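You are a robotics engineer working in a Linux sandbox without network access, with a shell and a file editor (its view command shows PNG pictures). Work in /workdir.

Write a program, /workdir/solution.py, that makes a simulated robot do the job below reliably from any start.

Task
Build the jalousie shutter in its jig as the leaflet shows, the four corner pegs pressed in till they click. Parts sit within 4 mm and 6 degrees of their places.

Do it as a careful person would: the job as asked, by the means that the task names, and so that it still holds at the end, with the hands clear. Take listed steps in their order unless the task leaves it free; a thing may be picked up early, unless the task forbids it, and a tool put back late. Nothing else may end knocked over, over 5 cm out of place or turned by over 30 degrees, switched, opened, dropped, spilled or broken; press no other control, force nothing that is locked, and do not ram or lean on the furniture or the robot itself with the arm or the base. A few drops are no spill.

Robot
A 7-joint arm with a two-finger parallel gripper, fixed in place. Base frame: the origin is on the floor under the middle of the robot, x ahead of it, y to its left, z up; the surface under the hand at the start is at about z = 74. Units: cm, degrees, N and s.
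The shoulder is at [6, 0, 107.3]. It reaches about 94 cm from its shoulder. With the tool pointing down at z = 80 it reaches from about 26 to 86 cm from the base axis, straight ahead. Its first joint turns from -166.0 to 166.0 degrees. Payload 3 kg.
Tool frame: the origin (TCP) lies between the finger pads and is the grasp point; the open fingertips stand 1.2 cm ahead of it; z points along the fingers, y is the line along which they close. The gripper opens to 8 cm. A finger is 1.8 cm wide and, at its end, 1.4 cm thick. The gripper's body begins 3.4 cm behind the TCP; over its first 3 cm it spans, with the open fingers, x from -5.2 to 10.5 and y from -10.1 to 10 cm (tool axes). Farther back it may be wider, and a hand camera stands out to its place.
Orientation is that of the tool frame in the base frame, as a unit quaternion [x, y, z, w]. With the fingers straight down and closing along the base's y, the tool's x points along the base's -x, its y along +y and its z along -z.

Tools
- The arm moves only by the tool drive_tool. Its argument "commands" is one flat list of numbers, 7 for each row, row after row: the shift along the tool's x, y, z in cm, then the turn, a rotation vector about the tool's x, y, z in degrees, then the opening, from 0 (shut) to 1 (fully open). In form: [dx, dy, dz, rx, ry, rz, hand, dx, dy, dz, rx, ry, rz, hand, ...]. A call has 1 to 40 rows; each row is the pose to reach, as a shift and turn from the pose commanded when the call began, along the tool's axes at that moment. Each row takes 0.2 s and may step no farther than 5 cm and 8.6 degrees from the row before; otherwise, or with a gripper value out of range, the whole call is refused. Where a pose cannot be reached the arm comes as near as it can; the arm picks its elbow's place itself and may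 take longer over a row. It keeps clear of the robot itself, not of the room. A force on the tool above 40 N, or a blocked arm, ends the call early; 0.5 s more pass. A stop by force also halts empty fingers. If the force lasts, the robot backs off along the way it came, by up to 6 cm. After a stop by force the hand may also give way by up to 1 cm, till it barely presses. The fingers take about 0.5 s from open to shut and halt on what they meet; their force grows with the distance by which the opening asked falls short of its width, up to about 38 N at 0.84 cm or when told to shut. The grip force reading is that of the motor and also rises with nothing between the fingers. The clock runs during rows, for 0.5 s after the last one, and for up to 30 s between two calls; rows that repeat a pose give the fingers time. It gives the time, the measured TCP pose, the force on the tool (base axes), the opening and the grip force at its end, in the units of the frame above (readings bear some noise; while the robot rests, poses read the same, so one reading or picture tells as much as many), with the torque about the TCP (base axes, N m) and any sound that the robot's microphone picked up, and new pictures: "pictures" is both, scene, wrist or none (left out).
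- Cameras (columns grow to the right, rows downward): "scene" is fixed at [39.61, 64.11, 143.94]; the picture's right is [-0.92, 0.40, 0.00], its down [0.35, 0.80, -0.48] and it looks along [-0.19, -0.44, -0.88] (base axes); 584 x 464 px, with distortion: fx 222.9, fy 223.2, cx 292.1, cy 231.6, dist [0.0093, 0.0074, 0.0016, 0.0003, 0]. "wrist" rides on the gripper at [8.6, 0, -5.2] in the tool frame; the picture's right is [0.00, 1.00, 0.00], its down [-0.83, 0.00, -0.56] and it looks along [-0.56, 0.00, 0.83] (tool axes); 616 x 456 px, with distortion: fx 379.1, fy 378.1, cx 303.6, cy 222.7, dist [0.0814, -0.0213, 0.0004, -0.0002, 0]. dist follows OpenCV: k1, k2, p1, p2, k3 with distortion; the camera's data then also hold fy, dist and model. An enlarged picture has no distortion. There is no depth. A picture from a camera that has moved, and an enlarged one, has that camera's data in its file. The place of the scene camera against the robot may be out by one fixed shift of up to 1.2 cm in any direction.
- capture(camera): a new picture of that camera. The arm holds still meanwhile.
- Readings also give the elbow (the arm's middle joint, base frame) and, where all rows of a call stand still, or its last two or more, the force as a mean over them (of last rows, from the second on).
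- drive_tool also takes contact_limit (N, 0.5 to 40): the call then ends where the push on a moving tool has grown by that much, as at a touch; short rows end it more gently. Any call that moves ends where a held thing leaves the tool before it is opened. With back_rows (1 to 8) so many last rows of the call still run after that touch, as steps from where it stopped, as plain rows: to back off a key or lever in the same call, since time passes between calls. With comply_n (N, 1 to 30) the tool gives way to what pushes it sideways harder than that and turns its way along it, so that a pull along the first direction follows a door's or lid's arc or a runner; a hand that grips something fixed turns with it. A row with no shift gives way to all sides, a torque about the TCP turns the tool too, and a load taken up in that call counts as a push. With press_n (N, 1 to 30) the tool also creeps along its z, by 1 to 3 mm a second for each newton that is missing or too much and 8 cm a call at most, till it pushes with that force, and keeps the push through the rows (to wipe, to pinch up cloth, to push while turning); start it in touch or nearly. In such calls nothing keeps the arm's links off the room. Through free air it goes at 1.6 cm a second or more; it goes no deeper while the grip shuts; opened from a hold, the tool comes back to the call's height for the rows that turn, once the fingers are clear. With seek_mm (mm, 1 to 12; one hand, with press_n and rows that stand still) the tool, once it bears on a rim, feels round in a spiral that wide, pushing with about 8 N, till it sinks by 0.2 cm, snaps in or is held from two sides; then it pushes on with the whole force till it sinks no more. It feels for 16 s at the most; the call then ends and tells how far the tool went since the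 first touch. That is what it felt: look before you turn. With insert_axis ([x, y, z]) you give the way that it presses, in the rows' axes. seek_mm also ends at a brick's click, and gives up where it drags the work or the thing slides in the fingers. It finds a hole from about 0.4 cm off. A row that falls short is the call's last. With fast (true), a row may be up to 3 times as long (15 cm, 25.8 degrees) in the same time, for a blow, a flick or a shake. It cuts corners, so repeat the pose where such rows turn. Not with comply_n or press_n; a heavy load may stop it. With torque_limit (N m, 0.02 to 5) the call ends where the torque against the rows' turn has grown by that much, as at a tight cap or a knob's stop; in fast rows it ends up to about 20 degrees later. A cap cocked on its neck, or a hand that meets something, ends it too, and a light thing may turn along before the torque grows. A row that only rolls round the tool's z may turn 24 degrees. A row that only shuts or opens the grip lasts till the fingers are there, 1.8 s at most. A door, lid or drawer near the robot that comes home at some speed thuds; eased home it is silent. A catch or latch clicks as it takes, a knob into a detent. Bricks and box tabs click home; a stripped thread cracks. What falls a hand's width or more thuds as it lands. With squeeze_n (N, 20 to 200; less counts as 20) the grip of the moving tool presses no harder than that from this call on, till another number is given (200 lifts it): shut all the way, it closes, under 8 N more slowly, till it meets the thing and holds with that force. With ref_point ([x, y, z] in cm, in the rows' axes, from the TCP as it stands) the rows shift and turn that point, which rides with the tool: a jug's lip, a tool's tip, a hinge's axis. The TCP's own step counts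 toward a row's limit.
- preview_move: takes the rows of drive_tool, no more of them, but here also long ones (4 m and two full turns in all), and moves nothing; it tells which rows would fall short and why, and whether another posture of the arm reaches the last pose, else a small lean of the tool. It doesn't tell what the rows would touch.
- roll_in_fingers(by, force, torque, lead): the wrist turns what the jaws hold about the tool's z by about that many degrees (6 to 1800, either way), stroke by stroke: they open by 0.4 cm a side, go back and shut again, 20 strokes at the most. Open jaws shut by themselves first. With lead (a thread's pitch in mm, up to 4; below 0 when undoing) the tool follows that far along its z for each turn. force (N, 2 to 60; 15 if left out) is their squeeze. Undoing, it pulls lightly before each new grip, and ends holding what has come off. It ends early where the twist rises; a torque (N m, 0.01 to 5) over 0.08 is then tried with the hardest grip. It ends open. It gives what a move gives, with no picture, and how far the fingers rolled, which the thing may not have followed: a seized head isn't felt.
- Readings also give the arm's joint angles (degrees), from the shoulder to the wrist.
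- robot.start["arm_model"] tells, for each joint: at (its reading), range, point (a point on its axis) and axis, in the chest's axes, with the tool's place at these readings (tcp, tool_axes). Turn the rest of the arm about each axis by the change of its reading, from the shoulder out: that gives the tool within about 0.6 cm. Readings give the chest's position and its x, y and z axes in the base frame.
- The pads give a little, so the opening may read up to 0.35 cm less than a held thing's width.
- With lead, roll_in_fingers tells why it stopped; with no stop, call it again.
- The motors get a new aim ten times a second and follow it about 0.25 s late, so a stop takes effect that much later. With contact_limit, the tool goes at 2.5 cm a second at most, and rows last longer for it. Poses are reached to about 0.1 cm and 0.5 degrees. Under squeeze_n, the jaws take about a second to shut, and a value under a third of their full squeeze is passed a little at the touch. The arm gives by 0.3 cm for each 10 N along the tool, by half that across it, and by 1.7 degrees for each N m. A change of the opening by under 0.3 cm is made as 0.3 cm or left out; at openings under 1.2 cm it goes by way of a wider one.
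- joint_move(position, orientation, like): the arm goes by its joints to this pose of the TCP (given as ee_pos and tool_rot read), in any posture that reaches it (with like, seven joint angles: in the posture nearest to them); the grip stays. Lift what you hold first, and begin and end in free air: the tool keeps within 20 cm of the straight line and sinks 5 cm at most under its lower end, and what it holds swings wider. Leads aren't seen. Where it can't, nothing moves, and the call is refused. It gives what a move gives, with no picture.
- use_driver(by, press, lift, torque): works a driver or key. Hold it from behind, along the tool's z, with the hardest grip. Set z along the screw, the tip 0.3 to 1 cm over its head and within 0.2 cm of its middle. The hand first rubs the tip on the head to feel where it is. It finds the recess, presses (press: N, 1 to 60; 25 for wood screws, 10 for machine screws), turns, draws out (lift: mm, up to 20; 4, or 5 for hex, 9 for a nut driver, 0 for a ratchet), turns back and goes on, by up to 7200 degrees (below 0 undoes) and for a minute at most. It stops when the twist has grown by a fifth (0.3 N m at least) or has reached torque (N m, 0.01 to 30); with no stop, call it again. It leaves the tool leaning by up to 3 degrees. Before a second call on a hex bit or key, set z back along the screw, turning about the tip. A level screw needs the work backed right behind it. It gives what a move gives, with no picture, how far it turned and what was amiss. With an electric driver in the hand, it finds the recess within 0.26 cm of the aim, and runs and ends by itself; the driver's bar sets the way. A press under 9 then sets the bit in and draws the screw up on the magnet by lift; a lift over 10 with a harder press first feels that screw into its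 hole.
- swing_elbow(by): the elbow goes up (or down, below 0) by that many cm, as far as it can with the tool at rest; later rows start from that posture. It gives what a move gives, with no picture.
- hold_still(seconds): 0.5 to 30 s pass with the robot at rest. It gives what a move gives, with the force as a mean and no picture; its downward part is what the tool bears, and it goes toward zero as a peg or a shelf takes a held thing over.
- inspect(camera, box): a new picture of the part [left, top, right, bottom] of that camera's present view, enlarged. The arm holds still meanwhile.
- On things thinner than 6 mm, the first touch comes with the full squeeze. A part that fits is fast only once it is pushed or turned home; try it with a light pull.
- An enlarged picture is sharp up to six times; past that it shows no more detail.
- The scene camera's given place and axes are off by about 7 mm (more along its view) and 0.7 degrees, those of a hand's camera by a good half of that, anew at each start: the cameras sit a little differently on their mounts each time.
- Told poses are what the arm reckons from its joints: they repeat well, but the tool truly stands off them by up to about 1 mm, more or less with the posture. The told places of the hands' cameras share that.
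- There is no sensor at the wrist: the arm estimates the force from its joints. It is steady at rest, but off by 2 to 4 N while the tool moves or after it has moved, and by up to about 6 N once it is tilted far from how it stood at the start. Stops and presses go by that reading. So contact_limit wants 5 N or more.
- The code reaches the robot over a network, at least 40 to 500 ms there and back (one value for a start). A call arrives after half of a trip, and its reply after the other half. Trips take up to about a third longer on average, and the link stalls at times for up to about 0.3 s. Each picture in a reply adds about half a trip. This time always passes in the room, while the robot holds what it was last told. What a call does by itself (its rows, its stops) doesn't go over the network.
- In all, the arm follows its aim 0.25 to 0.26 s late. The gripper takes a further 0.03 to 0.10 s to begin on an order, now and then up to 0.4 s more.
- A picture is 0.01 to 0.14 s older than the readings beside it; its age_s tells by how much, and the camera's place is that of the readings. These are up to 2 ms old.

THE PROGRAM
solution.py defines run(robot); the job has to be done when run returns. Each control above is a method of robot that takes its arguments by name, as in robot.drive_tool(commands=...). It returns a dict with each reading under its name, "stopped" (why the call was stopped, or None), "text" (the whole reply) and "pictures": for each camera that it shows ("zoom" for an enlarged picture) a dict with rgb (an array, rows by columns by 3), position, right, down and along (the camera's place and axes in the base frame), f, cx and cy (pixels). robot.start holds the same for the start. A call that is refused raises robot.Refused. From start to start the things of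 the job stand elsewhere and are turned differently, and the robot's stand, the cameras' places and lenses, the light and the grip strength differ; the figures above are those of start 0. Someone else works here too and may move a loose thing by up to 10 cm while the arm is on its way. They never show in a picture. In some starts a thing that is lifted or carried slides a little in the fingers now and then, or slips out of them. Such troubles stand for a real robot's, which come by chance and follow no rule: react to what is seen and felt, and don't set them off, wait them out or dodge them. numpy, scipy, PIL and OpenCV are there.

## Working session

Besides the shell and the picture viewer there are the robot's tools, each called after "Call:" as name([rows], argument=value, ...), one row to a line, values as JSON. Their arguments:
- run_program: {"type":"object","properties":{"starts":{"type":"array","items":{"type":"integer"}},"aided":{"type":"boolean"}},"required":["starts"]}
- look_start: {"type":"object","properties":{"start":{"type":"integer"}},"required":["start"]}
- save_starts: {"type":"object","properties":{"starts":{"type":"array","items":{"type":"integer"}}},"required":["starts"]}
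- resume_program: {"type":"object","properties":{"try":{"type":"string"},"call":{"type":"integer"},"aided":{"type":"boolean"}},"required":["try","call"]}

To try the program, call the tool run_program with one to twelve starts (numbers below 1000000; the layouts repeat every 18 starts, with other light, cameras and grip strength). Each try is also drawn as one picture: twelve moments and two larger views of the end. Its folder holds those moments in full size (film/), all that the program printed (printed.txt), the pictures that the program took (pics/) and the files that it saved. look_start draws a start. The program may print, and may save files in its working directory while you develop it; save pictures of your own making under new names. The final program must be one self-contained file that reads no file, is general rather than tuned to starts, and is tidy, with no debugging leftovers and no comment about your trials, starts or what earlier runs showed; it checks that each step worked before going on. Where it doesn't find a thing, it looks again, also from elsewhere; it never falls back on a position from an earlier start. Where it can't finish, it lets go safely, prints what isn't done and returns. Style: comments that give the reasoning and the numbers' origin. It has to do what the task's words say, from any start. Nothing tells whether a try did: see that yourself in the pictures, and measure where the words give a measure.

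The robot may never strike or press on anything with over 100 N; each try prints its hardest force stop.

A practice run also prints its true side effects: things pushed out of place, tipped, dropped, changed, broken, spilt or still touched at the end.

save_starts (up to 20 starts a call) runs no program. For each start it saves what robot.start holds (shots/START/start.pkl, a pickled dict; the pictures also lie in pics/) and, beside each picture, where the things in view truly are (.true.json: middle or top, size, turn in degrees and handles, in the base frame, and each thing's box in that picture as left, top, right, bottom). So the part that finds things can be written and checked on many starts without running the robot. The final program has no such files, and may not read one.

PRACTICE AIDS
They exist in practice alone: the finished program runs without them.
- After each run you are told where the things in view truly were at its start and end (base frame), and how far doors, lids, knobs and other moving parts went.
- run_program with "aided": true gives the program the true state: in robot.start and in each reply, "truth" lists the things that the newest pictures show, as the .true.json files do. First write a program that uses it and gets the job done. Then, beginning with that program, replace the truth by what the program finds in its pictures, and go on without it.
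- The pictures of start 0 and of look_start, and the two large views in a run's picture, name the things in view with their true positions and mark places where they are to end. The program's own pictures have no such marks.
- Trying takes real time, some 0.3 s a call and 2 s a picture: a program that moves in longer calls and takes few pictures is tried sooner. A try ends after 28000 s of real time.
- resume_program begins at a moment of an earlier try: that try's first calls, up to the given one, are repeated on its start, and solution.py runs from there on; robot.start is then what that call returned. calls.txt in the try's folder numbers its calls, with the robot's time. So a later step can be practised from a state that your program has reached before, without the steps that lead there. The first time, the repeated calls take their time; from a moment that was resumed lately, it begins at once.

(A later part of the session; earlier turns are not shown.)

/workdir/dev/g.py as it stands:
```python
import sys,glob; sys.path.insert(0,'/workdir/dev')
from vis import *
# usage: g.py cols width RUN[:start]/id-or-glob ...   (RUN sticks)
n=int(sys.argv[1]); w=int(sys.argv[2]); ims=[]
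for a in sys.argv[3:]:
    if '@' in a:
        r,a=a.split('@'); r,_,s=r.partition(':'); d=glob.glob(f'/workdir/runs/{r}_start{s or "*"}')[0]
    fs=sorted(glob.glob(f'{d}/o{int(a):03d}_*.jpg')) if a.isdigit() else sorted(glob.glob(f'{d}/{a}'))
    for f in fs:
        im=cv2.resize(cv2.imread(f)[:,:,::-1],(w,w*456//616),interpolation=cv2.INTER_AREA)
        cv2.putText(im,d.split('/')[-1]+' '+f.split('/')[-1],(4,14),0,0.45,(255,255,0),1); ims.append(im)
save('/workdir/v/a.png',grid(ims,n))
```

Call:
run_program(starts=[15,17,18,20,22,30])

```text
start 15: the program ran to its end; ended at 863 s after 313 calls; force stops 0; side effects: none; picture: runs/044_start15/film.png
truly, at the start (base frame, cm): short blue rail middle [44.5, 26.2, 75.9], turned 51.0 degrees; slotted blue stile middle [22.7, 67.8, 75.9], turned 44.0 degrees; dark blue cover strip middle [15.7, 80.5, 74.5], turned 43.0 degrees; short blue rail middle [58.4, 25.9, 75.9], turned 43.0 degrees; slotted blue stile middle [17.0, 71.3, 75.9], turned 48.0 degrees; dark blue cover strip middle [6.2, 83.2, 74.5], turned 36.0 degrees; white slat middle [61.7, 39.4, 76.7], turned -12.0 degrees; white slat middle [64.1, 38.9, 76.7], turned -12.0 degrees; white slat middle [66.4, 38.4, 76.7], turned -12.0 degrees; white slat middle [68.8, 38.0, 76.7], turned -12.0 degrees; white slat middle [71.1, 37.5, 76.7], turned -12.0 degrees; white slat middle [73.5, 37.0, 76.7], turned -12.0 degrees; white slat middle [75.8, 36.5, 76.7], turned -12.0 degrees; white slat middle [78.2, 36.0, 76.7], turned -12.0 degrees; white slat middle [80.5, 35.6, 76.7], turned -12.0 degrees; corner peg middle [22.2, 54.2, 77.3], turned -56.0 degrees
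truly, at the end (base frame, cm): short blue rail middle [30.3, 66.0, 76.8], turned -45.0 degrees; slotted blue stile middle [35.0, 49.1, 76.8], turned -45.0 degrees; dark blue cover strip middle [47.1, 61.2, 79.2], turned 135.0 degrees; short blue rail middle [51.9, 44.3, 76.8], turned -45.0 degrees; slotted blue stile middle [47.1, 61.2, 76.8], turned -45.0 degrees; dark blue cover strip middle [35.0, 49.1, 79.2], turned 135.0 degrees; white slat middle [33.5, 62.8, 76.9], turned -45.0 degrees; white slat middle [35.4, 60.9, 76.9], turned -45.0 degrees; white slat middle [37.3, 59.0, 76.9], turned -45.0 degrees; white slat middle [39.2, 57.1, 76.9], turned -45.0 degrees; white slat middle [41.2, 55.3, 76.9], turned -45.0 degrees; white slat middle [42.9, 53.2, 76.9], turned -45.0 degrees; white slat middle [44.9, 51.4, 76.9], turned -45.0 degrees; white slat middle [46.8, 49.4, 76.9], turned -45.0 degrees; white slat middle [48.7, 47.5, 76.9], turned -45.0 degrees; corner peg middle [45.8, 38.2, 78.1], turned -88.0 degrees
Looking again, as a stile slipped out of the fingers.
MISHAP t 170.6 pic 33 at [-18.82  -5.68   9.79  71.08]
hunt stile 0.88 [-21.94  -4.87   0.47  68.01  71.21  71.26]
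plan stile 10.4 grasp [ 0.   1.3 -0. ] lean (array([-90.,  -0.,   0.]), np.float64(7.016709298534879e-15)) [np.float64(3.8), 0.25]
stand up stile 270 30 4 [  0.18   0.47   5.01 159.  ]
Looking again, as the stile had fallen over and had to be turned.
MISHAP t 228.1 pic 48 at [ -1.3   -3.45  10.41 -20.11]
hunt stile 0.96 [  0.13  -0.08   3.77  -0.2   -0.64 158.93]
plan slat 7.4 grasp [-4.    0.    1.45] lean (array([  0., -16.,   0.]), np.float64(-0.0)) [np.float64(0.6), 0.2]
Looking again, as the fingers did not get round the cover strip.
MISHAP t 579.0 pic 144 at [-36.24  -8.92   8.09 -92.22]
peg 2.2 [-1.4, -0.6, 1.3]
seek [ 0.41 -0.16  0.98  0.43 -0.14  0.13] ['chest position: [-0.01, -0.0, 107.31]', 'chest axes: [[1.0, 0.0, 0.0], [0.0, 1.0, 0.0], [0.0, 0.0, 1.0]]', 'stopped in row 8: it sank and bears again, or is held from two sides; the commanded pose is now the measured one']
slid [ 0.    0.01  0.45 -0.03  0.02  0.  ] 0.45 0.97
peg 2.31 [1.3, -1.2, 0.8]
seek [ 0.44  0.02  0.21 -0.01  0.66  0.34] ['chest position: [-0.01, -0.0, 107.31]', 'chest axes: [[1.0, 0.0, 0.0], [0.0, 1.0, 0.0], [0.0, 0.0, 1.0]]', 'stopped in row 8: it sank and bears again, or is held from two sides; the commanded pose is now the measured one']
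peg 1.24 [0.3, -0.4, -0.1]
last [0.98, 0.97, 1.0, 0.96, 0.98, 0.98, 0.98, 0.99, 0.98, 0.99, 0.95, 0.93, 0.94, 0.91, 1.0, 0.0, 0.0, 1.0, 0.96]
The shutter is built and its four pegs are home.
end 862.5 45

start 17: the program ran to its end; ended at 782 s after 269 calls; force stops 0; side effects: none; picture: runs/044_start17/film.png
truly, at the start (base frame, cm): short blue rail middle [50.5, 17.8, 75.9], turned 49.0 degrees; slotted blue stile middle [23.6, 67.3, 75.9], turned 41.0 degrees; dark blue cover strip middle [12.1, 78.0, 74.5], turned 47.0 degrees; short blue rail middle [58.3, 23.1, 75.9], turned 57.0 degrees; slotted blue stile middle [16.9, 71.9, 75.9], turned 50.0 degrees; dark blue cover strip middle [9.8, 83.7, 74.5], turned 47.0 degrees; white slat middle [65.2, 39.2, 76.7], turned -18.0 degrees; white slat middle [67.5, 38.4, 76.7], turned -18.0 degrees; white slat middle [69.8, 37.7, 76.7], turned -18.0 degrees; white slat middle [72.1, 37.0, 76.7], turned -18.0 degrees; white slat middle [74.4, 36.3, 76.7], turned -18.0 degrees; white slat middle [76.6, 35.5, 76.7], turned -18.0 degrees; white slat middle [78.9, 34.8, 76.7], turned -18.0 degrees; white slat middle [81.2, 34.1, 76.7], turned -18.0 degrees; white slat middle [83.5, 33.4, 76.7], turned -18.0 degrees; corner peg middle [25.1, 46.4, 77.3], turned -58.0 degrees
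truly, at the end (base frame, cm): short blue rail middle [51.9, 44.3, 76.8], turned -45.0 degrees; slotted blue stile middle [35.0, 49.1, 76.8], turned -45.0 degrees; dark blue cover strip middle [47.1, 61.3, 79.2], turned 135.0 degrees; short blue rail middle [30.2, 66.0, 76.8], turned 135.0 degrees; slotted blue stile middle [47.1, 61.3, 76.8], turned -45.0 degrees; dark blue cover strip middle [35.0, 49.1, 79.2], turned 135.0 degrees; white slat middle [33.4, 62.8, 76.9], turned -45.0 degrees; white slat middle [35.3, 60.9, 76.9], turned -45.0 degrees; white slat middle [37.3, 59.1, 76.9], turned -45.0 degrees; white slat middle [39.1, 57.1, 76.9], turned -45.0 degrees; white slat middle [41.0, 55.2, 76.9], turned -45.0 degrees; white slat middle [43.0, 53.4, 76.9], turned -45.0 degrees; white slat middle [44.8, 51.4, 76.9], turned -45.0 degrees; white slat middle [46.8, 49.5, 76.9], turned -45.0 degrees; white slat middle [48.6, 47.5, 76.9], turned -45.0 degrees; corner peg middle [36.3, 72.1, 78.1], turned -43.0 degrees
Looking again, as a rail slipped out of the fingers.
MISHAP t 107.6 pic 17 at [ 14.91  -2.71   9.07 -90.41]
Looking again, as the rail is no longer where it was.
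MISHAP t 115.0 pic 19 at [  11.71   -3.11    7.01 -104.73]
hunt rail 0.88 [  12.51   -0.73    2.14    3.56   -2.82 -105.06]
plan stile 12.3 grasp [0.   0.   1.86] lean (array([-0., -4.,  0.]), np.float64(180.0)) [np.float64(2.8), 0.25]
slid [ 0.02  0.06 -0.35 -0.1   0.66  0.04] 0.8 0.98
slid [ 0.01  0.03 -0.03 -0.09 -0.32  0.01] 0.67 1.0
slid [-0.01  0.02 -1.14  0.07 -0.14 -0.1 ] 0.45 0.84
slid [-0.1   0.01 -1.32 -0.02  5.29 -0.  ] 0.84 0.95
slid [ 0.01  0.   -0.05  0.01 -0.5   0.02] 0.79 0.92
short [0.08 0.   0.17 0.   0.61 0.14] [0.4, 0.3, 6.4] [-7.83 -0.08  1.49  7.97 -0.05  1.64]
plan slat 9.6 grasp [-5.    0.    1.49] lean (array([  0., -20.,   0.]), np.float64(-0.0)) [np.float64(0.6), 0.2]
Looking again, as the peg is no longer where it was.
MISHAP t 649.8 pic 162 at [ -1.13 -18.38   7.19 -28.49]
Looking again, as the peg is no longer where it was.
MISHAP t 700.4 pic 174 at [  2.85 -19.38   7.07 -43.05]
last [0.95, 0.94, 0.72, 0.94, 0.96, 0.97, 0.96, 0.98, 0.98, 0.85, 0.91, 0.76, 0.68, 0.84, 0.99, 0.0, 0.73, 1.0, 0.88]
The shutter is built and its four pegs are home.
end 782.2 43

start 18: the program ran to its end; ended at 677 s after 252 calls; force stops 0; side effects: none; picture: runs/044_start18/film.png
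truly, at the start (base frame, cm): short blue rail middle [48.1, 24.7, 75.9], turned 48.0 degrees; slotted blue stile middle [22.6, 67.0, 75.9], turned 39.0 degrees; dark blue cover strip middle [11.3, 76.0, 74.5], turned 46.0 degrees; short blue rail middle [59.2, 26.0, 75.9], turned 34.0 degrees; slotted blue stile middle [17.3, 73.8, 75.9], turned 44.0 degrees; dark blue cover strip middle [7.2, 83.8, 74.5], turned 47.0 degrees; white slat middle [65.4, 46.8, 76.7], turned -41.0 degrees; white slat middle [67.3, 45.2, 76.7], turned -41.0 degrees; white slat middle [69.1, 43.7, 76.7], turned -41.0 degrees; white slat middle [70.9, 42.1, 76.7], turned -41.0 degrees; white slat middle [72.7, 40.5, 76.7], turned -41.0 degrees; white slat middle [74.5, 39.0, 76.7], turned -41.0 degrees; white slat middle [76.3, 37.4, 76.7], turned -41.0 degrees; white slat middle [78.1, 35.8, 76.7], turned -41.0 degrees; white slat middle [80.0, 34.2, 76.7], turned -41.0 degrees; corner peg middle [17.5, 49.0, 77.3], turned -45.0 degrees
truly, at the end (base frame, cm): short blue rail middle [30.2, 66.0, 76.8], turned -45.0 degrees; slotted blue stile middle [35.0, 49.1, 76.8], turned -45.0 degrees; dark blue cover strip middle [47.2, 61.3, 79.2], turned 135.0 degrees; short blue rail middle [51.9, 44.4, 76.8], turned -45.0 degrees; slotted blue stile middle [47.1, 61.3, 76.8], turned -45.0 degrees; dark blue cover strip middle [35.0, 49.1, 79.2], turned 135.0 degrees; white slat middle [33.3, 62.8, 76.9], turned -45.0 degrees; white slat middle [35.4, 61.0, 76.9], turned -45.0 degrees; white slat middle [37.2, 59.1, 76.9], turned -45.0 degrees; white slat middle [39.1, 57.2, 76.9], turned -45.0 degrees; white slat middle [41.0, 55.2, 76.9], turned -45.0 degrees; white slat middle [43.0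, 53.4, 76.9], turned -45.0 degrees; white slat middle [44.9, 51.5, 76.9], turned -45.0 degrees; white slat middle [46.7, 49.5, 76.9], turned -45.0 degrees; white slat middle [48.7, 47.7, 76.9], turned -45.0 degrees; corner peg middle [45.8, 38.3, 78.1], turned -90.0 degrees
down False [0.44 0.08 0.81 0.34 2.74 0.02] [-1.6, -0.6, -2.1] [-0.24, -0.2, -0.14]
down False [ 0.37  0.1  -0.11  0.19 -0.33  0.01] [3.8, -5.6, 5.7] [-0.18, -0.21, 0.05]
down False [ 0.33  0.1  -0.1   0.23 -0.16 -0.05] [10.2, -9.0, 4.6] [-0.25, -0.27, 0.06]
slid [ 0.09  0.02  0.21 -0.   -0.06 -0.03] 0.8 0.94
slid [ 0.03  0.02  0.01 -0.05  0.2  -0.18] 0.75 0.91
short [ 0.14  0.07  0.14  0.09 -0.12 -0.14] [-0.7, 3.3, 2.8] [-7.86 -0.02 -0.2   7.94 -0.04 -0.47]
slid [ 0.01  0.04  0.35  0.05  0.45 -0.28] 0.9 0.97
short [ 0.05 -0.01  0.07  0.09  0.16 -0.01] [0.0, 3.1, 4.4] [-7.87  0.02 -0.16  7.93  0.03 -0.25]
slid [ 0.    0.02 -0.01  0.04 -0.01 -0.53] 0.91 0.98
slid [-0.    0.03 -0.07 -0.05 -0.77 -0.19] 0.9 0.98
slid [-0.02  0.02  0.   -0.12  0.08 -0.17] 0.75 0.81
peg check [ 0.01  0.01  0.08 -0.    0.   -0.  ] 0.62 True
peg check [ 0.   -0.    0.07  0.    0.   -0.  ] 0.67 True
last [0.95, 0.98, 0.99, 0.92, 0.98, 0.98, 0.98, 0.98, 0.98, 0.87, 0.86, 0.91, 0.68, 0.9, 1.0, 0.0, 0.0, 1.0, 0.81]
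The shutter is built and its four pegs are home.
end 676.9 34

start 20: the program ran to its end; ended at 796 s after 295 calls; force stops 0; side effects: none; picture: runs/044_start20/film.png
truly, at the start (base frame, cm): short blue rail middle [53.7, 17.0, 75.9], turned 49.0 degrees; slotted blue stile middle [21.9, 66.8, 75.9], turned 39.0 degrees; dark blue cover strip middle [18.1, 83.9, 74.5], turned 46.0 degrees; short blue rail middle [55.5, 28.7, 75.9], turned 59.0 degrees; slotted blue stile middle [17.1, 73.7, 75.9], turned 43.0 degrees; dark blue cover strip middle [11.7, 84.2, 74.5], turned 45.0 degrees; white slat middle [72.1, 46.8, 76.7], turned -77.0 degrees; white slat middle [72.6, 44.5, 76.7], turned -77.0 degrees; white slat middle [73.2, 42.2, 76.7], turned -77.0 degrees; white slat middle [73.7, 39.8, 76.7], turned -77.0 degrees; white slat middle [74.3, 37.5, 76.7], turned -77.0 degrees; white slat middle [74.9, 35.2, 76.7], turned -77.0 degrees; white slat middle [75.4, 32.8, 76.7], turned -77.0 degrees; white slat middle [76.0, 30.5, 76.7], turned -77.0 degrees; white slat middle [76.5, 28.2, 76.7], turned -77.0 degrees; corner peg middle [25.3, 45.5, 77.3], turned -48.0 degrees
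truly, at the end (base frame, cm): short blue rail middle [51.8, 44.3, 76.8], turned -45.0 degrees; slotted blue stile middle [35.0, 49.0, 76.8], turned -45.0 degrees; dark blue cover strip middle [35.0, 49.1, 79.2], turned 135.0 degrees; short blue rail middle [30.2, 66.0, 76.8], turned -45.0 degrees; slotted blue stile middle [47.1, 61.3, 76.8], turned -45.0 degrees; dark blue cover strip middle [47.1, 61.3, 79.2], turned 135.0 degrees; white slat middle [33.4, 62.9, 76.9], turned -45.0 degrees; white slat middle [35.3, 60.9, 76.9], turned -45.0 degrees; white slat middle [37.3, 59.1, 76.9], turned -45.0 degrees; white slat middle [39.2, 57.1, 76.9], turned -45.0 degrees; white slat middle [41.0, 55.2, 76.9], turned -45.0 degrees; white slat middle [43.0, 53.3, 76.9], turned -45.0 degrees; white slat middle [44.9, 51.4, 76.9], turned -45.0 degrees; white slat middle [46.7, 49.4, 76.9], turned -45.0 degrees; white slat middle [48.7, 47.5, 76.9], turned -45.0 degrees; corner peg middle [36.2, 72.1, 78.1], turned -42.0 degrees
Looking again, as a stile slipped out of the fingers.
MISHAP t 163.1 pic 32 at [-30.07  -3.82   9.05  88.13]
hunt stile 0.82 [-27.92  -3.93   0.52  70.64  67.6   67.22]
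stand up stile 270 30 4 [ -0.18  -0.47   5.01 -21.  ]
Looking again, as the stile had fallen over and had to be turned.
MISHAP t 217.0 pic 47 at [  1.18   3.12   9.78 -20.85]
hunt stile 0.94 [ -0.15  -0.02   3.76  -0.31  -0.89 158.88]
plan cover strip 7.4 grasp [-9.    0.    0.91] lean (array([ 0., -4.,  0.]), np.float64(-0.0)) [np.float64(2.8), 0.25]
down True [ 0.03 -0.03  0.29  0.27 -0.85 -0.01] [0.7, 2.2, -0.6] [-0.26, -0.14, 0.03]
down True [ 0.02 -0.06  0.2  -0.05 -0.54 -0.11] [-1.8, 0.9, 7.9] [-0.21, 0.1, -0.19]
down True [-0.07 -0.07  0.18 -0.13 -0.46 -0.15] [1.3, 0.4, 7.0] [-0.15, 0.28, -0.02]
press 26 [-0.33 -0.19 -1.35  0.69 -0.74 -0.1 ] [-1.1, 1.1, 27.0] False
press 30 [-0.35 -0.22 -1.34  0.69 -0.74 -0.1 ] [-1.8, -0.7, 30.2] False
peg check [-0.   -0.   -0.02  0.   -0.   -0.  ] 0.25 False
last [0.93, 0.95, 0.98, 0.88, 0.98, 0.98, 0.98, 0.98, 0.98, 0.99, 0.89, 0.84, 0.84, 0.91, 0.96, 0.0, 0.0, 1.0, 0.92]
The shutter is built and its four pegs are home.
end 795.5 43

start 22: the program ran to its end; ended at 761 s after 266 calls; force stops 0; side effects: none; picture: runs/044_start22/film.png
truly, at the start (base frame, cm): short blue rail middle [50.9, -22.5, 75.9], turned 1.0 degrees; slotted blue stile middle [69.9, 33.4, 75.9], turned -1.0 degrees; dark blue cover strip middle [64.0, 45.7, 74.5], turned -2.0 degrees; short blue rail middle [57.3, -21.6, 75.9], turned -4.0 degrees; slotted blue stile middle [67.3, 40.0, 75.9], turned 0.0 degrees; dark blue cover strip middle [69.9, 56.4, 74.5], turned -16.0 degrees; white slat middle [69.2, -13.6, 76.7], turned -84.0 degrees; white slat middle [69.4, -15.9, 76.7], turned -84.0 degrees; white slat middle [69.7, -18.3, 76.7], turned -84.0 degrees; white slat middle [69.9, -20.7, 76.7], turned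 -84.0 degrees; white slat middle [70.2, -23.1, 76.7], turned -84.0 degrees; white slat middle [70.4, -25.5, 76.7], turned -84.0 degrees; white slat middle [70.6, -27.9, 76.7], turned -84.0 degrees; white slat middle [70.9, -30.3, 76.7], turned -84.0 degrees; white slat middle [71.1, -32.7, 76.7], turned -84.0 degrees; corner peg middle [49.2, 14.3, 77.3], turned -81.0 degrees
truly, at the end (base frame, cm): short blue rail middle [68.0, -5.4, 76.8], turned -90.0 degrees; slotted blue stile middle [59.4, 9.9, 76.8], turned -90.0 degrees; dark blue cover strip middle [76.7, 9.9, 79.2], turned 90.0 degrees; short blue rail middle [68.1, 25.3, 76.8], turned -90.0 degrees; slotted blue stile middle [76.7, 9.9, 76.8], turned -90.0 degrees; dark blue cover strip middle [59.4, 9.9, 79.2], turned 90.0 degrees; white slat middle [68.2, 20.8, 76.9], turned -90.0 degrees; white slat middle [68.1, 18.1, 76.9], turned -90.0 degrees; white slat middle [68.0, 15.4, 76.9], turned -90.0 degrees; white slat middle [68.1, 12.7, 76.9], turned -90.0 degrees; white slat middle [68.1, 10.0, 76.9], turned -90.0 degrees; white slat middle [68.1, 7.3, 76.9], turned -90.0 degrees; white slat middle [68.0, 4.6, 76.9], turned -90.0 degrees; white slat middle [68.2, 1.9, 76.9], turned -90.0 degrees; white slat middle [68.0, -0.8, 76.9], turned -90.0 degrees; corner peg middle [76.7, 25.3, 78.1], turned -90.0 degrees
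down False [-0.2  -0.35  2.91 -0.28 -3.42  0.38] [-1.1, -2.5, -0.1] [0.29, 0.17, 0.18]
down False [-0.12  0.09  1.02  0.01 -3.36  0.  ] [-2.9, -0.6, 6.9] [-0.33, 0.17, 0.08]
slid [ 0.15  0.01  0.07 -0.02  9.04  0.07] 0.47 0.98
down False [-0.1   0.04  1.02  0.09 -3.49  0.14] [2.5, 2.2, 4.7] [0.03, 0.15, 0.06]
down False [-0.15 -0.27  2.92 -0.21 -3.59 -0.1 ] [-1.0, -0.6, 1.3] [0.4, 0.03, -0.1]
slid [ 0.05 -0.01  0.53  0.01  3.05  0.01] 0.21 0.56
slid [-0.05 -0.    0.04 -0.01  6.67 -0.01] 0.56 0.99
down False [ 0.02  0.14  1.15  0.05 -4.09 -0.06] [-1.3, 0.9, 6.3] [-0.13, 0.04, -0.01]
slid [ 0.02 -0.    0.26 -0.01  1.41 -0.02] 0.13 0.59
slid [-0.   -0.    0.04  0.    3.63 -0.02] 0.59 1.0
down False [-0.03  0.12  1.04 -0.   -3.58 -0.  ] [2.2, 3.6, 5.9] [-0.07, 0.11, 0.11]
slid [ 0.12 -0.01 -0.58  0.18 14.1  -0.02] 0.77 0.89
short [-0.38  0.15  0.72  0.71 -0.49  0.35] [-4.4, -0.8, 3.0] [-8.79  0.07  3.15  6.51 -0.65 -0.75]
short [ 0.02 -0.03  0.25 -0.    0.42 -0.11] [-3.4, -1.7, 5.9] [-7.94 -0.08  1.47  7.86 -0.12  1.67]
slid [ 0.1   0.02 -0.51  0.   19.58 -0.03] 0.75 0.86
down True [ 0.03 -0.02  0.15  0.16  0.79  0.17] [2.0, 0.9, 1.8] [0.2, 0.44, -0.01]
down True [ 0.02  0.08  0.14 -0.02  0.68 -0.12] [-1.2, 1.4, 7.5] [0.24, 0.29, -0.08]
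plan cover strip 11.8 grasp [11.   -0.    1.11] lean (array([ 0., 24., -0.]), np.float64(180.0)) [np.float64(2.8), 0.5]
last [0.97, 0.96, 0.98, 0.83, 0.97, 0.98, 0.98, 0.98, 0.98, 0.97, 0.98, 0.99, 0.94, 0.94, 0.99, 0.0, 0.0, 0.96, 0.98]
The shutter is built and its four pegs are home.
end 760.8 36

start 30: the program ran to its end; ended at 744 s after 250 calls; force stops 0; side effects: none; picture: runs/044_start30/film.png
truly, at the start (base frame, cm): short blue rail middle [50.7, 21.7, 75.9], turned 52.0 degrees; slotted blue stile middle [20.8, 66.7, 75.9], turned 49.0 degrees; dark blue cover strip middle [11.9, 78.5, 74.5], turned 45.0 degrees; short blue rail middle [57.1, 23.9, 75.9], turned 45.0 degrees; slotted blue stile middle [16.4, 72.3, 75.9], turned 40.0 degrees; dark blue cover strip middle [5.8, 82.2, 74.5], turned 40.0 degrees; white slat middle [65.2, 41.7, 76.7], turned -67.0 degrees; white slat middle [66.1, 39.4, 76.7], turned -67.0 degrees; white slat middle [67.1, 37.2, 76.7], turned -67.0 degrees; white slat middle [68.0, 35.0, 76.7], turned -67.0 degrees; white slat middle [68.9, 32.8, 76.7], turned -67.0 degrees; white slat middle [69.8, 30.6, 76.7], turned -67.0 degrees; white slat middle [70.8, 28.4, 76.7], turned -67.0 degrees; white slat middle [71.7, 26.2, 76.7], turned -67.0 degrees; white slat middle [72.6, 23.9, 76.7], turned -67.0 degrees; corner peg middle [23.5, 42.9, 77.3], turned -48.0 degrees
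truly, at the end (base frame, cm): short blue rail middle [30.2, 66.0, 76.8], turned 135.0 degrees; slotted blue stile middle [35.0, 49.0, 76.8], turned -45.0 degrees; dark blue cover strip middle [47.1, 61.3, 79.2], turned 135.0 degrees; short blue rail middle [51.9, 44.3, 76.8], turned -45.0 degrees; slotted blue stile middle [47.1, 61.3, 76.8], turned -45.0 degrees; dark blue cover strip middle [35.0, 49.1, 79.2], turned 135.0 degrees; white slat middle [33.4, 62.8, 76.9], turned -45.0 degrees; white slat middle [35.3, 60.9, 76.9], turned -45.0 degrees; white slat middle [37.2, 59.0, 76.9], turned -45.0 degrees; white slat middle [39.1, 57.1, 76.9], turned -45.0 degrees; white slat middle [41.0, 55.2, 76.9], turned -45.0 degrees; white slat middle [43.0, 53.3, 76.9], turned -45.0 degrees; white slat middle [44.8, 51.4, 76.9], turned -45.0 degrees; white slat middle [46.8, 49.5, 76.9], turned -45.0 degrees; white slat middle [48.7, 47.5, 76.9], turned -45.0 degrees; corner peg middle [36.3, 72.1, 78.1], turned -44.0 degrees
peg check [ 0.01  0.   -0.05 -0.    0.   -0.  ] 0.68 True
last [0.94, 0.98, 1.0, 0.9, 0.98, 0.98, 0.98, 0.98, 0.99, 1.0, 1.0, 0.99, 1.0, 0.99, 1.0, 0.0, 0.0, 1.0, 0.93]
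The shutter is built and its four pegs are home.
end 743.6 32
```

```bash
cd /workdir && cp -r src src_v6 && grep -n "press 26" runs/044_start20/log.txt; n=$(grep -n "press 26" runs/044_start20/log.txt | cut -d: -f1); sed -n "$((n-38)),$((n+22))p" runs/044_start20/log.txt | cut -c1-230
```

```text
708:press 26 [-0.33 -0.19 -1.35  0.69 -0.74 -0.1 ] [-1.1, 1.1, 27.0] False
track block [ 0.03 -0.02  0.06  0.    0.   -0.  ] 0.77
track peg [ 0.06 -0.03 -0.01 -0.    0.   -0.02] 0.78
  [ o171_close ]
  t=636.1 [25.22 45.56 81.46] miss [-0.08 -0.03  0.   -0.23 -0.1   0.11] F [0.6, 2.7, 0.3] op 2.38 0.1 j [ 71  19  -3 138   2  23 -36] {}  
  t=638.7 [25.21 45.63 78.16] miss [-0.01 -0.03  0.   -0.23 -0.1   0.11] F [1.1, 2.9, -1.1] op 2.38 0.1 j [ 70  25  -2 137   2  19 -36] {'contact_limit': 6.0}  
  t=639.9 [25.22 45.62 78.17] miss [-0.02 -0.01  0.01  0.39  0.07  0.08] F [1.6, 2.8, -1.4] op 0.75 29.0 j [ 69  25  -2 137   3  19 -37] {}  
  t=642.3 [25.19 45.61 85.45] miss [-0.02 -0.05 -0.02  0.11  0.03  0.05] F [-0.7, 4.7, -1.0] op 0.75 28.7 j [ 72  13  -4 138   2  28 -36] {'pictures': 'wrist'}  
tight [ 0.01 -0.    0.1  -0.01  0.02 -0.  ] 0.91
slid [-0.    0.    0.11 -0.02  0.    0.  ] 0.91 0.91
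  [ o172_held ]
  t=646.6 [36.27 72.09 85.48] miss [0.01 0.03 0.11 0.04 0.11 0.07] F [1.8, 2.5, -0.4] op 0.75 28.9 j [ 68  60  -2  58   2  63 -39] {'pictures': 'wrist'}  
tight [ 0.01  0.01  0.1   0.01  0.02 -0.  ] 0.97
  [ o173_held ]
register [-0.02  0.01  0.08 -0.06  0.06  0.08]
  [ o174_hover ]
  t=648.9 [36.2  72.1  84.07] miss [ 0.09 -0.04  0.04 -0.33  0.1   0.03] F [0.7, 1.2, 0.6] op 0.75 29.3 j [ 68  60  -2  58   2  62 -38] {'pictures': 'wrist'}  
tight [ 0.01  0.01  0.1   0.01  0.01 -0.  ] 0.97
  [ o175_held ]
register [ 0.01  0.01 -0.    0.    0.02  0.03]
  [ o176_hover ]
line up [ 0.05 -0.01  0.03 -0.2   0.18 -0.03]
  t=650.7 [36.34 72.04 83.75] miss [-0.01  0.01 -0.02  0.03  0.14  0.1 ] F [-0.4, 1.7, -0.8] op 0.75 29.2 j [ 68  61  -2  57   2  62 -39] {}  
  t=652.9 [36.3  72.01 81.28] miss [-0.03 -0.03  0.01  0.03  0.14  0.1 ] F [0.4, 3.6, 0.7] op 0.75 29.3 j [ 68  63  -2  57   2  60 -39] {'contact_limit': 10}  
peg 0.01 [0.4, 3.6, 0.7]
tight [ 0.01  0.    0.1   0.    0.01 -0.  ] 1.0
  [ o177_held ]
register [ 0.    0.03  0.03 -0.03 -0.01  0.02]
  [ o178_hover ]
peg in [ 0.02  0.01 -0.03 -0.04 -0.1   0.08]
  t=654.4 [36.3  72.01 81.27] miss [ 0.   -0.02  0.01  0.02  0.08  0.03] F [0.8, 3.3, 0.5] op 2.65 0.1 j [ 68  63  -2  57   2  60 -39] {}  
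  t=656.0 [36.3  72.03 85.77] miss [ 0.02 -0.01  0.01  0.01  0.06  0.02] F [1.3, 2.6, -0.7] op 2.65 0.1 j [ 68  59  -1  58   1  63 -38] {}  
  t=657.7 [36.26 72.04 86.83] miss [ 0.06 -0.05  0.01  0.17 -0.2  -0.06] F [1.2, 1.8, -2.3] op 0.0 20.4 j [ 68  58  -1  57   1  65 -38] {}  
  t=660.3 [36.36 72.09 83.81] miss [ 0.07  0.05  1.59  0.17 -0.2  -0.06] F [1.5, 1.8, -1.7] op 0.0 20.8 j [ 68  62  -1  56   1  62 -38] {'contact_limit': 6.0} stopped in row 10: the force on the tool changed by as much as was aske
  t=661.4 [36.41 72.01 83.83] miss [-0.02  0.09  1.61  0.01 -0.22 -0.06] F [1.5, 3.5, -0.6] op 0.0 20.7 j [ 68  61  -1  57   1  62 -38] {'contact_limit': 6.0} stopped in row 3: the force on the tool changed by as much as was asked
touch 1.407232042250396 [1.5, 3.5, -0.6]
  t=664.0 [36.43 72.31 83.79] miss [ 0.28  0.1  -0.04 -0.61  0.9  -0.  ] F [-0.6, 1.2, 22.6] op 0.0 20.3 j [ 68  61  -1  57   0  61 -38] {'press_n': 22, 'insert_axis': [-0.005984612997362085, 0.0020562721807597393, 0.9999799778755
press 22 [-0.27 -0.18 -1.37  0.6  -0.68  0.06] [-0.6, 1.2, 22.6] False
  t=666.7 [36.42 72.37 83.77] miss [ 0.06  0.01 -0.02 -0.09  0.07  0.16] F [-1.1, 1.1, 27.0] op 0.0 20.7 j [ 68  62  -1  57   0  61 -38] {'press_n': 26, 'insert_axis': [0.009722218051171782, 0.01271736595161515, 0.9998718653304625
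press 26 [-0.33 -0.19 -1.35  0.69 -0.74 -0.1 ] [-1.1, 1.1, 27.0] False
  t=669.3 [36.44 72.4  83.76] miss [ 0.07  0.03 -0.03 -0.06  0.05  0.11] F [-1.8, -0.7, 30.2] op 0.0 20.5 j [ 68  62  -1  56   0  61 -38] {'press_n': 30, 'insert_axis': [0.010080583329428823, 0.01319763701693042, 0.999862092599228
press 30 [-0.35 -0.22 -1.34  0.69 -0.74 -0.1 ] [-1.8, -0.7, 30.2] False
  t=670.7 [36.3  72.05 84.49] miss [-0.3  -0.24 -2.27  0.59 -0.74 -0.16] F [2.0, 1.9, -0.3] op 0.0 20.7 j [ 68  60   0  58   0  62 -38] {}  
  t=672.1 [37.15 69.04 87.53] miss [ 0.03  0.02  0.   -0.18 -0.    0.15] F [1.2, 2.5, -1.3] op 7.99 0.1 j [ 62  46   4  80   5  46 -44] {'pictures': 'wrist'}  
peg check [-0.   -0.   -0.02  0.   -0.   -0.  ] 0.25 False
  [ o179_peg ]
  t=674.1 [36.36 72.   86.84] miss [-0.01  0.03  0.02  0.2   0.21  0.1 ] F [1.0, 3.1, -1.6] op 0.0 20.1 j [ 67  58   0  58   0  64 -38] {}  
  t=676.7 [36.32 72.01 83.68] miss [ 0.01 -0.01  1.46  0.22  0.05  0.1 ] F [0.6, 0.9, 0.1] op 0.0 20.3 j [ 67  61   0  57   0  62 -38] {'contact_limit': 6.0} stopped in row 10: the force on the tool changed by as much as was asked
  t=677.9 [36.35 72.06 83.66] miss [0.05 0.04 1.44 0.22 0.05 0.1 ] F [0.6, 2.1, -0.6] op 0.0 19.9 j [ 67  61   1  57   0  62 -38] {'contact_limit': 6.0} stopped in row 3: the force on the tool changed by as much as was asked; the 
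touch 1.237634491929008 [0.6, 2.1, -0.6]
  t=680.5 [36.38 72.18 82.24] miss [ 0.1   0.06 -1.42 -0.13  0.39  0.  ] F [-2.7, -6.8, 22.3] op 0.0 19.6 j [ 67  63   1  56  -1  61 -38] {'press_n': 22, 'insert_axis': [-0.0012128951165960478, -0.0015911742866235282, 0.9999979985
press 22 [-0.16 -0.1   0.18 -0.08 -0.44 -0.1 ] [-2.7, -6.8, 22.3] True
  t=681.9 [36.27 72.04 83.65] miss [-0.11 -0.14 -1.59  0.11 -0.23  0.07] F [0.1, 3.2, -1.7] op 0.0 20.0 j [ 67  61   1  57  -1  62 -38] {}  
  t=683.7 [37.15 69.05 87.54] miss [ 0.04  0.01  0.01 -0.5  -0.21  0.11] F [1.3, 2.7, -2.0] op 7.99 0.1 j [ 61  46   5  80   3  46 -44] {'pictures': 'wrist'}  
peg check [ 0.01  0.02  0.11 -0.    0.    0.  ] 0.8 True
  [ o180_peg ]
=== step 16 peg 683.7 state 18
plan peg 0.4 grasp [0.  0.  0.8] lean (array([-0., -0.,  0.]), np.float64(-45.00000000000002)) [0.8, 0.8]
  t=688.1 [27.75 42.63 82.09] miss [ 0.03 -0.17  0.02  0.08  0.08 -0.17] F [0.4, 2.2, -1.5] op 2.41 0.1 j [ 65  17  -2 141   2  22 -25] {'pictures': 'wrist'}  
track block [-0.01 -0.01 -0.02 -0.   -0.    0.06] 0.81
track peg [ 0.05 -0.04 -0.01  0.   -0.   -0.  ] 0.73
  [ o181_close ]
```

```bash
cd /workdir && grep -h "^touch" runs/0{21,23,44}_start*/log.txt | awk '{printf "%.2f ",$2}'; echo; n=$(grep -n "^peg 2.2 " runs/044_start15/log.txt | cut -d: -f1); sed -n "$((n-26)),$((n+60))p" runs/044_start15/log.txt | cut -c1-200 | grep -v "^register"
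```

```text
1.90 1.91 1.93 1.90 2.03 1.87 2.00 1.82 2.01 1.92 1.80 1.78 2.07 1.88 1.98 1.99 2.10 1.97 2.00 1.88 2.04 1.96 1.96 1.92 2.15 1.91 1.88 1.76 1.81 1.69 1.94 1.29 1.87 1.27 1.94 1.88 1.94 1.89 1.91 1.89 1.94 1.82 1.79 1.81 1.25 1.80 1.99 1.86 1.86 1.76 1.41 1.24 1.29 1.13 1.77 1.86 1.78 1.68 1.68 1.92 1.94 1.89 1.91 
track block [ 0.06 -0.05 -0.   -0.   -0.   -0.01] 0.82
track peg [ 0.2   0.02 -0.01 -0.    0.   -0.01] 0.85
  [ o164_close ]
  t=668.0 [28.96 44.42 81.3 ] miss [ 0.02 -0.08 -0.01  0.23  0.41  0.22] F [0.0, 0.2, 0.7] op 2.41 0.0 j [ 38  22  22 136 -19  24 -18] {}  
  t=670.7 [28.99 44.48 78.03] miss [ 0.07 -0.05  0.02 -0.17  0.16  0.06] F [-0.4, 0.1, 1.4] op 2.41 0.0 j [ 42  27  18 135 -23  20 -15] {'contact_limit': 6.0}  
  t=672.0 [28.98 44.48 78.02] miss [ 0.05 -0.04  0.   -0.12  0.11  0.04] F [-0.3, 0.0, 1.3] op 0.74 21.3 j [ 42  27  18 135 -23  20 -15] {}  
  t=674.5 [28.94 44.43 85.28] miss [-0.01 -0.06 -0.05 -0.08  0.08  0.03] F [-0.5, -0.5, -1.8] op 0.74 21.0 j [ 36  16  25 137 -14  29 -22] {'pictures': 'wrist'}  
tight [ 0.01  0.02  0.12 -0.03  0.03 -0.  ] 0.93
slid [-0.01  0.02  0.13 -0.04  0.    0.  ] 0.93 0.95
  [ o165_held ]
  t=678.9 [36.41 72.1  85.28] miss [ 0.04  0.04  0.08  0.01  0.16 -0.23] F [0.4, 0.1, -1.0] op 0.74 20.8 j [ 55  62  21  57 -21  65 -30] {'pictures': 'wrist'}  
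tight [0.01 0.03 0.12 0.01 0.01 0.  ] 0.93
slid [-0.01  0.03  0.13 -0.03  0.01  0.  ] 0.93 0.95
  [ o166_held ]
  [ o167_hover ]
  t=681.2 [36.28 72.04 83.9 ] miss [ 0.01 -0.03  0.06  0.05  0.28  0.13] F [0.1, 0.6, 0.9] op 0.74 20.9 j [ 55  63  21  57 -21  63 -30] {'pictures': 'wrist'}  
tight [ 0.01  0.02  0.12 -0.02  0.03 -0.  ] 0.91
slid [-0.    0.02  0.12 -0.02  0.02  0.  ] 0.91 0.93
  [ o168_held ]
  [ o169_hover ]
line up [-0.03  0.02  0.01  0.1   0.01  0.01]
  t=683.2 [36.33 72.18 83.69] miss [ 0.06 -0.    0.1   0.14  0.23  0.29] F [0.2, -2.1, 0.1] op 0.74 20.9 j [ 56  63  21  56 -21  64 -30] {}  
  t=684.8 [36.33 72.24 83.29] miss [0.12 0.01 2.2  0.14 0.23 0.29] F [-0.4, -0.6, 0.9] op 0.74 21.2 j [ 56  64  21  56 -21  63 -30] {'contact_limit': 10} stopped in row 4: the force on the tool change
  t=686.2 [36.33 72.22 83.29] miss [ 0.11  0.01  2.19 -0.05  0.37  0.22] F [-1.4, -0.6, 1.3] op 0.74 21.6 j [ 56  64  21  56 -21  63 -30] {'contact_limit': 10} stopped in row 4: the force on the tool 
peg 2.2 [-1.4, -0.6, 1.3]
  t=699.4 [36.09 72.48 82.07] miss [ 0.32 -0.16 -1.22  0.48 -0.51 -0.09] F [0.0, -0.8, 1.7] op 0.74 20.5 j [ 57  66  20  53 -21  64 -30] {'press_n': 10, 'insert_axis': [0.004020462713612109, 0.0019641
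seek [ 0.41 -0.16  0.98  0.43 -0.14  0.13] ['chest position: [-0.01, -0.0, 107.31]', 'chest axes: [[1.0, 0.0, 0.0], [0.0, 1.0, 0.0], [0.0, 0.0, 1.0]]', 'stopped in row 8: it sank and bears again, or i
tight [ 0.    0.01  0.05 -0.01  0.01 -0.  ] 0.45
slid [ 0.    0.01  0.45 -0.03  0.02  0.  ] 0.45 0.97
  [ o170_held ]
  [ o171_hover ]
peg in [ 0.37 -0.11  1.27  0.49  0.22  0.02]
  t=701.5 [36.03 72.5  84.53] miss [ 0.05 -0.06 -0.01  0.06  0.18  0.06] F [-0.8, 0.4, -1.0] op 0.74 20.5 j [ 56  64  21  54 -20  66 -30] {'pictures': 'wrist'}  
tight [ 0.    0.01  0.01  0.04 -0.02  0.  ] 0.9
slid [-0.01  0.01  0.01  0.05  0.01 -0.  ] 0.9 0.9
  [ o172_held ]
  [ o173_hover ]
  t=703.7 [36.25 72.12 83.49] miss [0.05 0.02 0.02 0.19 0.17 0.13] F [0.1, -1.1, 0.1] op 0.74 21.7 j [ 56  64  21  56 -21  64 -30] {'pictures': 'wrist'}  
tight [ 0.    0.01  0.01  0.03 -0.01  0.  ] 0.9
slid [-0.01  0.01  0.01  0.08  0.01 -0.  ] 0.9 0.9
  [ o174_held ]
  [ o175_hover ]
line up [-0.03 -0.06 -0.02  0.24  0.01 -0.03]
  t=705.6 [36.2  72.02 83.24] miss [ 0.01 -0.05  0.02  0.19  0.36 -0.07] F [0.0, 0.3, 0.3] op 0.74 20.6 j [ 56  63  21  57 -21  63 -30] {}  
  t=707.1 [36.2  72.03 83.05] miss [ 0.02 -0.04  2.33  0.12  0.27 -0.07] F [-0.5, -0.5, -0.6] op 0.74 21.2 j [ 56  64  20  57 -21  63 -30] {'contact_limit': 10} stopped in row 4: the force on the tool
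  t=708.6 [36.2  72.08 83.03] miss [ 0.06 -0.02  2.31 -0.18  0.07 -0.07] F [1.3, -1.2, 0.8] op 0.74 20.5 j [ 56  64  20  57 -21  63 -30] {'contact_limit': 10} stopped in row 4: the force on the tool c
peg 2.31 [1.3, -1.2, 0.8]
  t=720.5 [36.15 72.45 80.93] miss [ 0.36  0.04 -2.1   0.17  0.6   0.41] F [0.8, 0.5, 2.7] op 0.74 21.1 j [ 57  66  20  54 -21  62 -30] {'press_n': 10, 'insert_axis': [-0.0035409206393662352, 0.005241
seek [ 0.44  0.02  0.21 -0.01  0.66  0.34] ['chest position: [-0.01, -0.0, 107.31]', 'chest axes: [[1.0, 0.0, 0.0], [0.0, 1.0, 0.0], [0.0, 0.0, 1.0]]', 'stopped in row 8: it sank and bears again, or i
tight [ 0.01  0.    0.17  0.01  0.02 -0.  ] 0.96
  [ o176_held ]
  [ o177_hover ]
peg in [ 0.3  -0.19  0.37 -0.22 -0.3   0.3 ]
  t=722.2 [36.15 72.45 80.94] miss [ 0.01 -0.02  0.04  0.01  0.15  0.04] F [1.0, 0.9, 1.3] op 2.55 0.1 j [ 57  66  20  54 -21  62 -30] {}  
  t=723.9 [36.22 72.5  85.39] miss [ 0.04  0.07 -0.02  0.01  0.11  0.03] F [-0.4, -0.4, -2.0] op 2.55 0.2 j [ 56  62  21  56 -20  65 -31] {}  
  t=725.6 [36.23 72.16 86.54] miss [ 0.06  0.   -0.04  0.21 -0.21 -0.03] F [-0.1, -0.3, 0.3] op 0.0 16.4 j [ 56  61  21  56 -20  67 -31] {}  
  t=727.9 [36.25 72.16 84.27] miss [ 0.04  0.02  2.29  0.12 -0.14 -0.03] F [-0.1, 0.2, 0.3] op 0.0 16.9 j [ 56  63  20  56 -20  65 -30] {'contact_limit': 6.0} stopped in row 8: the force on the tool c
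  t=729.3 [36.28 72.2  84.08] miss [ 0.07  0.06  2.1   0.12 -0.14 -0.03] F [0.6, -0.3, 0.7] op 0.0 16.5 j [ 56  63  20  55 -20  65 -31] {'contact_limit': 6.0} stopped in row 4: the force on the tool c
  t=730.6 [36.25 72.11 84.09] miss [-0.    0.01  2.11 -0.07  0.   -0.03] F [-0.9, -0.5, -0.3] op 0.0 16.5 j [ 56  63  20  56 -20  64 -30] {'contact_limit': 6.0} stopped in row 3: the force on the tool
touch 1.913350010246339 [-0.9, -0.5, -0.3]
  t=733.3 [36.3  72.26 82.24] miss [ 0.13  0.08 -1.85 -0.11  0.23 -0.09] F [-3.3, -6.2, 19.9] op 0.0 16.7 j [ 57  65  20  55 -20  63 -30] {'press_n': 22, 'insert_axis': [-0.004773484643789966, 0.00363
press 22 [-0.14 -0.09 -0.06  0.18 -0.23  0.12] [-3.3, -6.2, 19.9] True
  t=734.8 [36.2  72.18 84.04] miss [-0.05 -0.12 -1.2   0.18 -0.14  0.09] F [-0.3, -0.2, -0.5] op 0.0 16.2 j [ 56  63  20  56 -20  64 -30] {}  
  t=736.3 [37.29 69.02 87.34] miss [-0.02  0.04 -0.07 -0.19 -0.12  0.15] F [0.1, 0.5, -2.0] op 7.98 0.0 j [ 46  50  25  80 -17  47 -33] {'pictures': 'wrist'}  
peg check [ 0.01  0.02  0.1  -0.    0.   -0.  ] 0.9 True
  [ o178_peg ]
=== step 16 peg 736.3 state 19
plan peg 0.2 grasp [0.  0.  0.8] lean (array([-0., -0.,  0.]), np.float64(-15.000000000000002)) [0.8, 0.8]
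  t=740.4 [26.95 47.61 81.95] miss [0.03 0.04 0.02 0.11 0.35 0.04] F [1.1, -0.1, -0.1] op 2.43 0.1 j [ 39  24  25 132 -22  27 -28] {'pictures': 'wrist'}  
track block [-0.03  0.11  0.05 -0.    0.   -0.69] 0.93
track peg [ 0.02  0.03 -0.01 -0.    0.    0.02] 0.92
  [ o179_close ]
  t=742.2 [26.74 47.53 81.38] miss [ 0.07 -0.03  0.02  0.11  0.35  0.23] F [-0.2, -0.5, -0.3] op 2.43 0.1 j [ 39  24  25 133 -22  26 -27] {}  
  t=744.9 [26.76 47.5  78.11] miss [ 0.04 -0.02  0.05  0.11  0.35  0.23] F [1.0, -0.4, 0.8] op 2.43 0.1 j [ 42  29  21 131 -26  23 -24] {'contact_limit': 6.0}  
  t=746.2 [26.77 47.49 78.07] miss [ 0.01 -0.01 -0.01  0.08  0.24  0.16] F [1.7, -0.4, 0.6] op 0.74 20.8 j [ 42  29  21 131 -26  23 -24] {}  
  t=748.6 [26.77 47.49 85.4 ] miss [ 0.01 -0.01  0.03  0.27 -0.12  0.02] F [-0.7, 0.0, -1.9] op 0.74 21.0 j [ 36  19  29 133 -17  31 -30] {'pictures': 'wrist'}  
tight [ 0.01  0.01  0.15 -0.01  0.02  0.  ] 0.9
slid [ 0.    0.01  0.15 -0.01  0.01  0.  ] 0.9 0.9
  [ o180_held ]
  t=753.3 [57.96 50.37 85.29] miss [-0.01 -0.03  0.06 -0.31  0.1  -0.05] F [-0.2, -0.1, 0.3] op 0.74 20.3 j [ 32  47  15  83 -14  52 -23] {'pictures': 'wrist'}  
tight [0.01 0.01 0.15 0.01 0.01 0.  ] 0.93
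```

```bash
cd /workdir && python3 dev/g.py 2 920 044:15@o169_hover.jpg 044:15@o171_hover.jpg 044:15@o175_hover.jpg 044:15@o177_hover.jpg; grep -A14 "^peg 1.24" runs/044_start15/log.txt | cut -c1-200; grep -n "^check cover" runs/044_start15/log.txt
```

```text
peg 1.24 [0.3, -0.4, -0.1]
tight [0.01 0.01 0.18 0.   0.02 0.  ] 0.97
  [ o185_held ]
register [-0.02  0.   -0.    0.   -0.02 -0.04]
  [ o186_hover ]
peg in [-0.01 -0.08  1.23  0.08  0.42 -0.01]
  t=763.0 [57.82 50.4  84.82] miss [ 0.04 -0.08  0.05 -0.08  0.13  0.07] F [-1.3, 0.5, -2.9] op 0.74 20.8 j [ 32  47  15  82 -14  52 -24] {'pictures': 'wrist'}  
tight [ 0.01  0.01  0.18  0.04  0.01 -0.  ] 0.85
slid [ 0.01  0.02  0.18  0.03  0.02 -0.  ] 0.85 0.85
  [ o187_held ]
register [ 0.02  0.01 -0.02 -0.03 -0.01 -0.13]
  [ o188_hover ]
  t=765.2 [57.78 50.31 83.8 ] miss [-0.03 -0.05  0.05 -0.04  0.28  0.11] F [-1.0, -0.3, 0.4] op 0.74 21.0 j [ 32  48  15  83 -14  51 -24] {'pictures': 'wrist'}  
tight [ 0.01  0.01  0.18  0.04  0.01 -0.  ] 0.9
slid [0.01 0.02 0.18 0.07 0.03 0.  ] 0.9 0.9
617:check cover strip [ 0.05 -0.06 -0.03 -0.   -0.07 -0.07] 1.0
650:check cover strip [-0.05  0.01 -0.01  0.   -0.12 -0.11] 0.98
```

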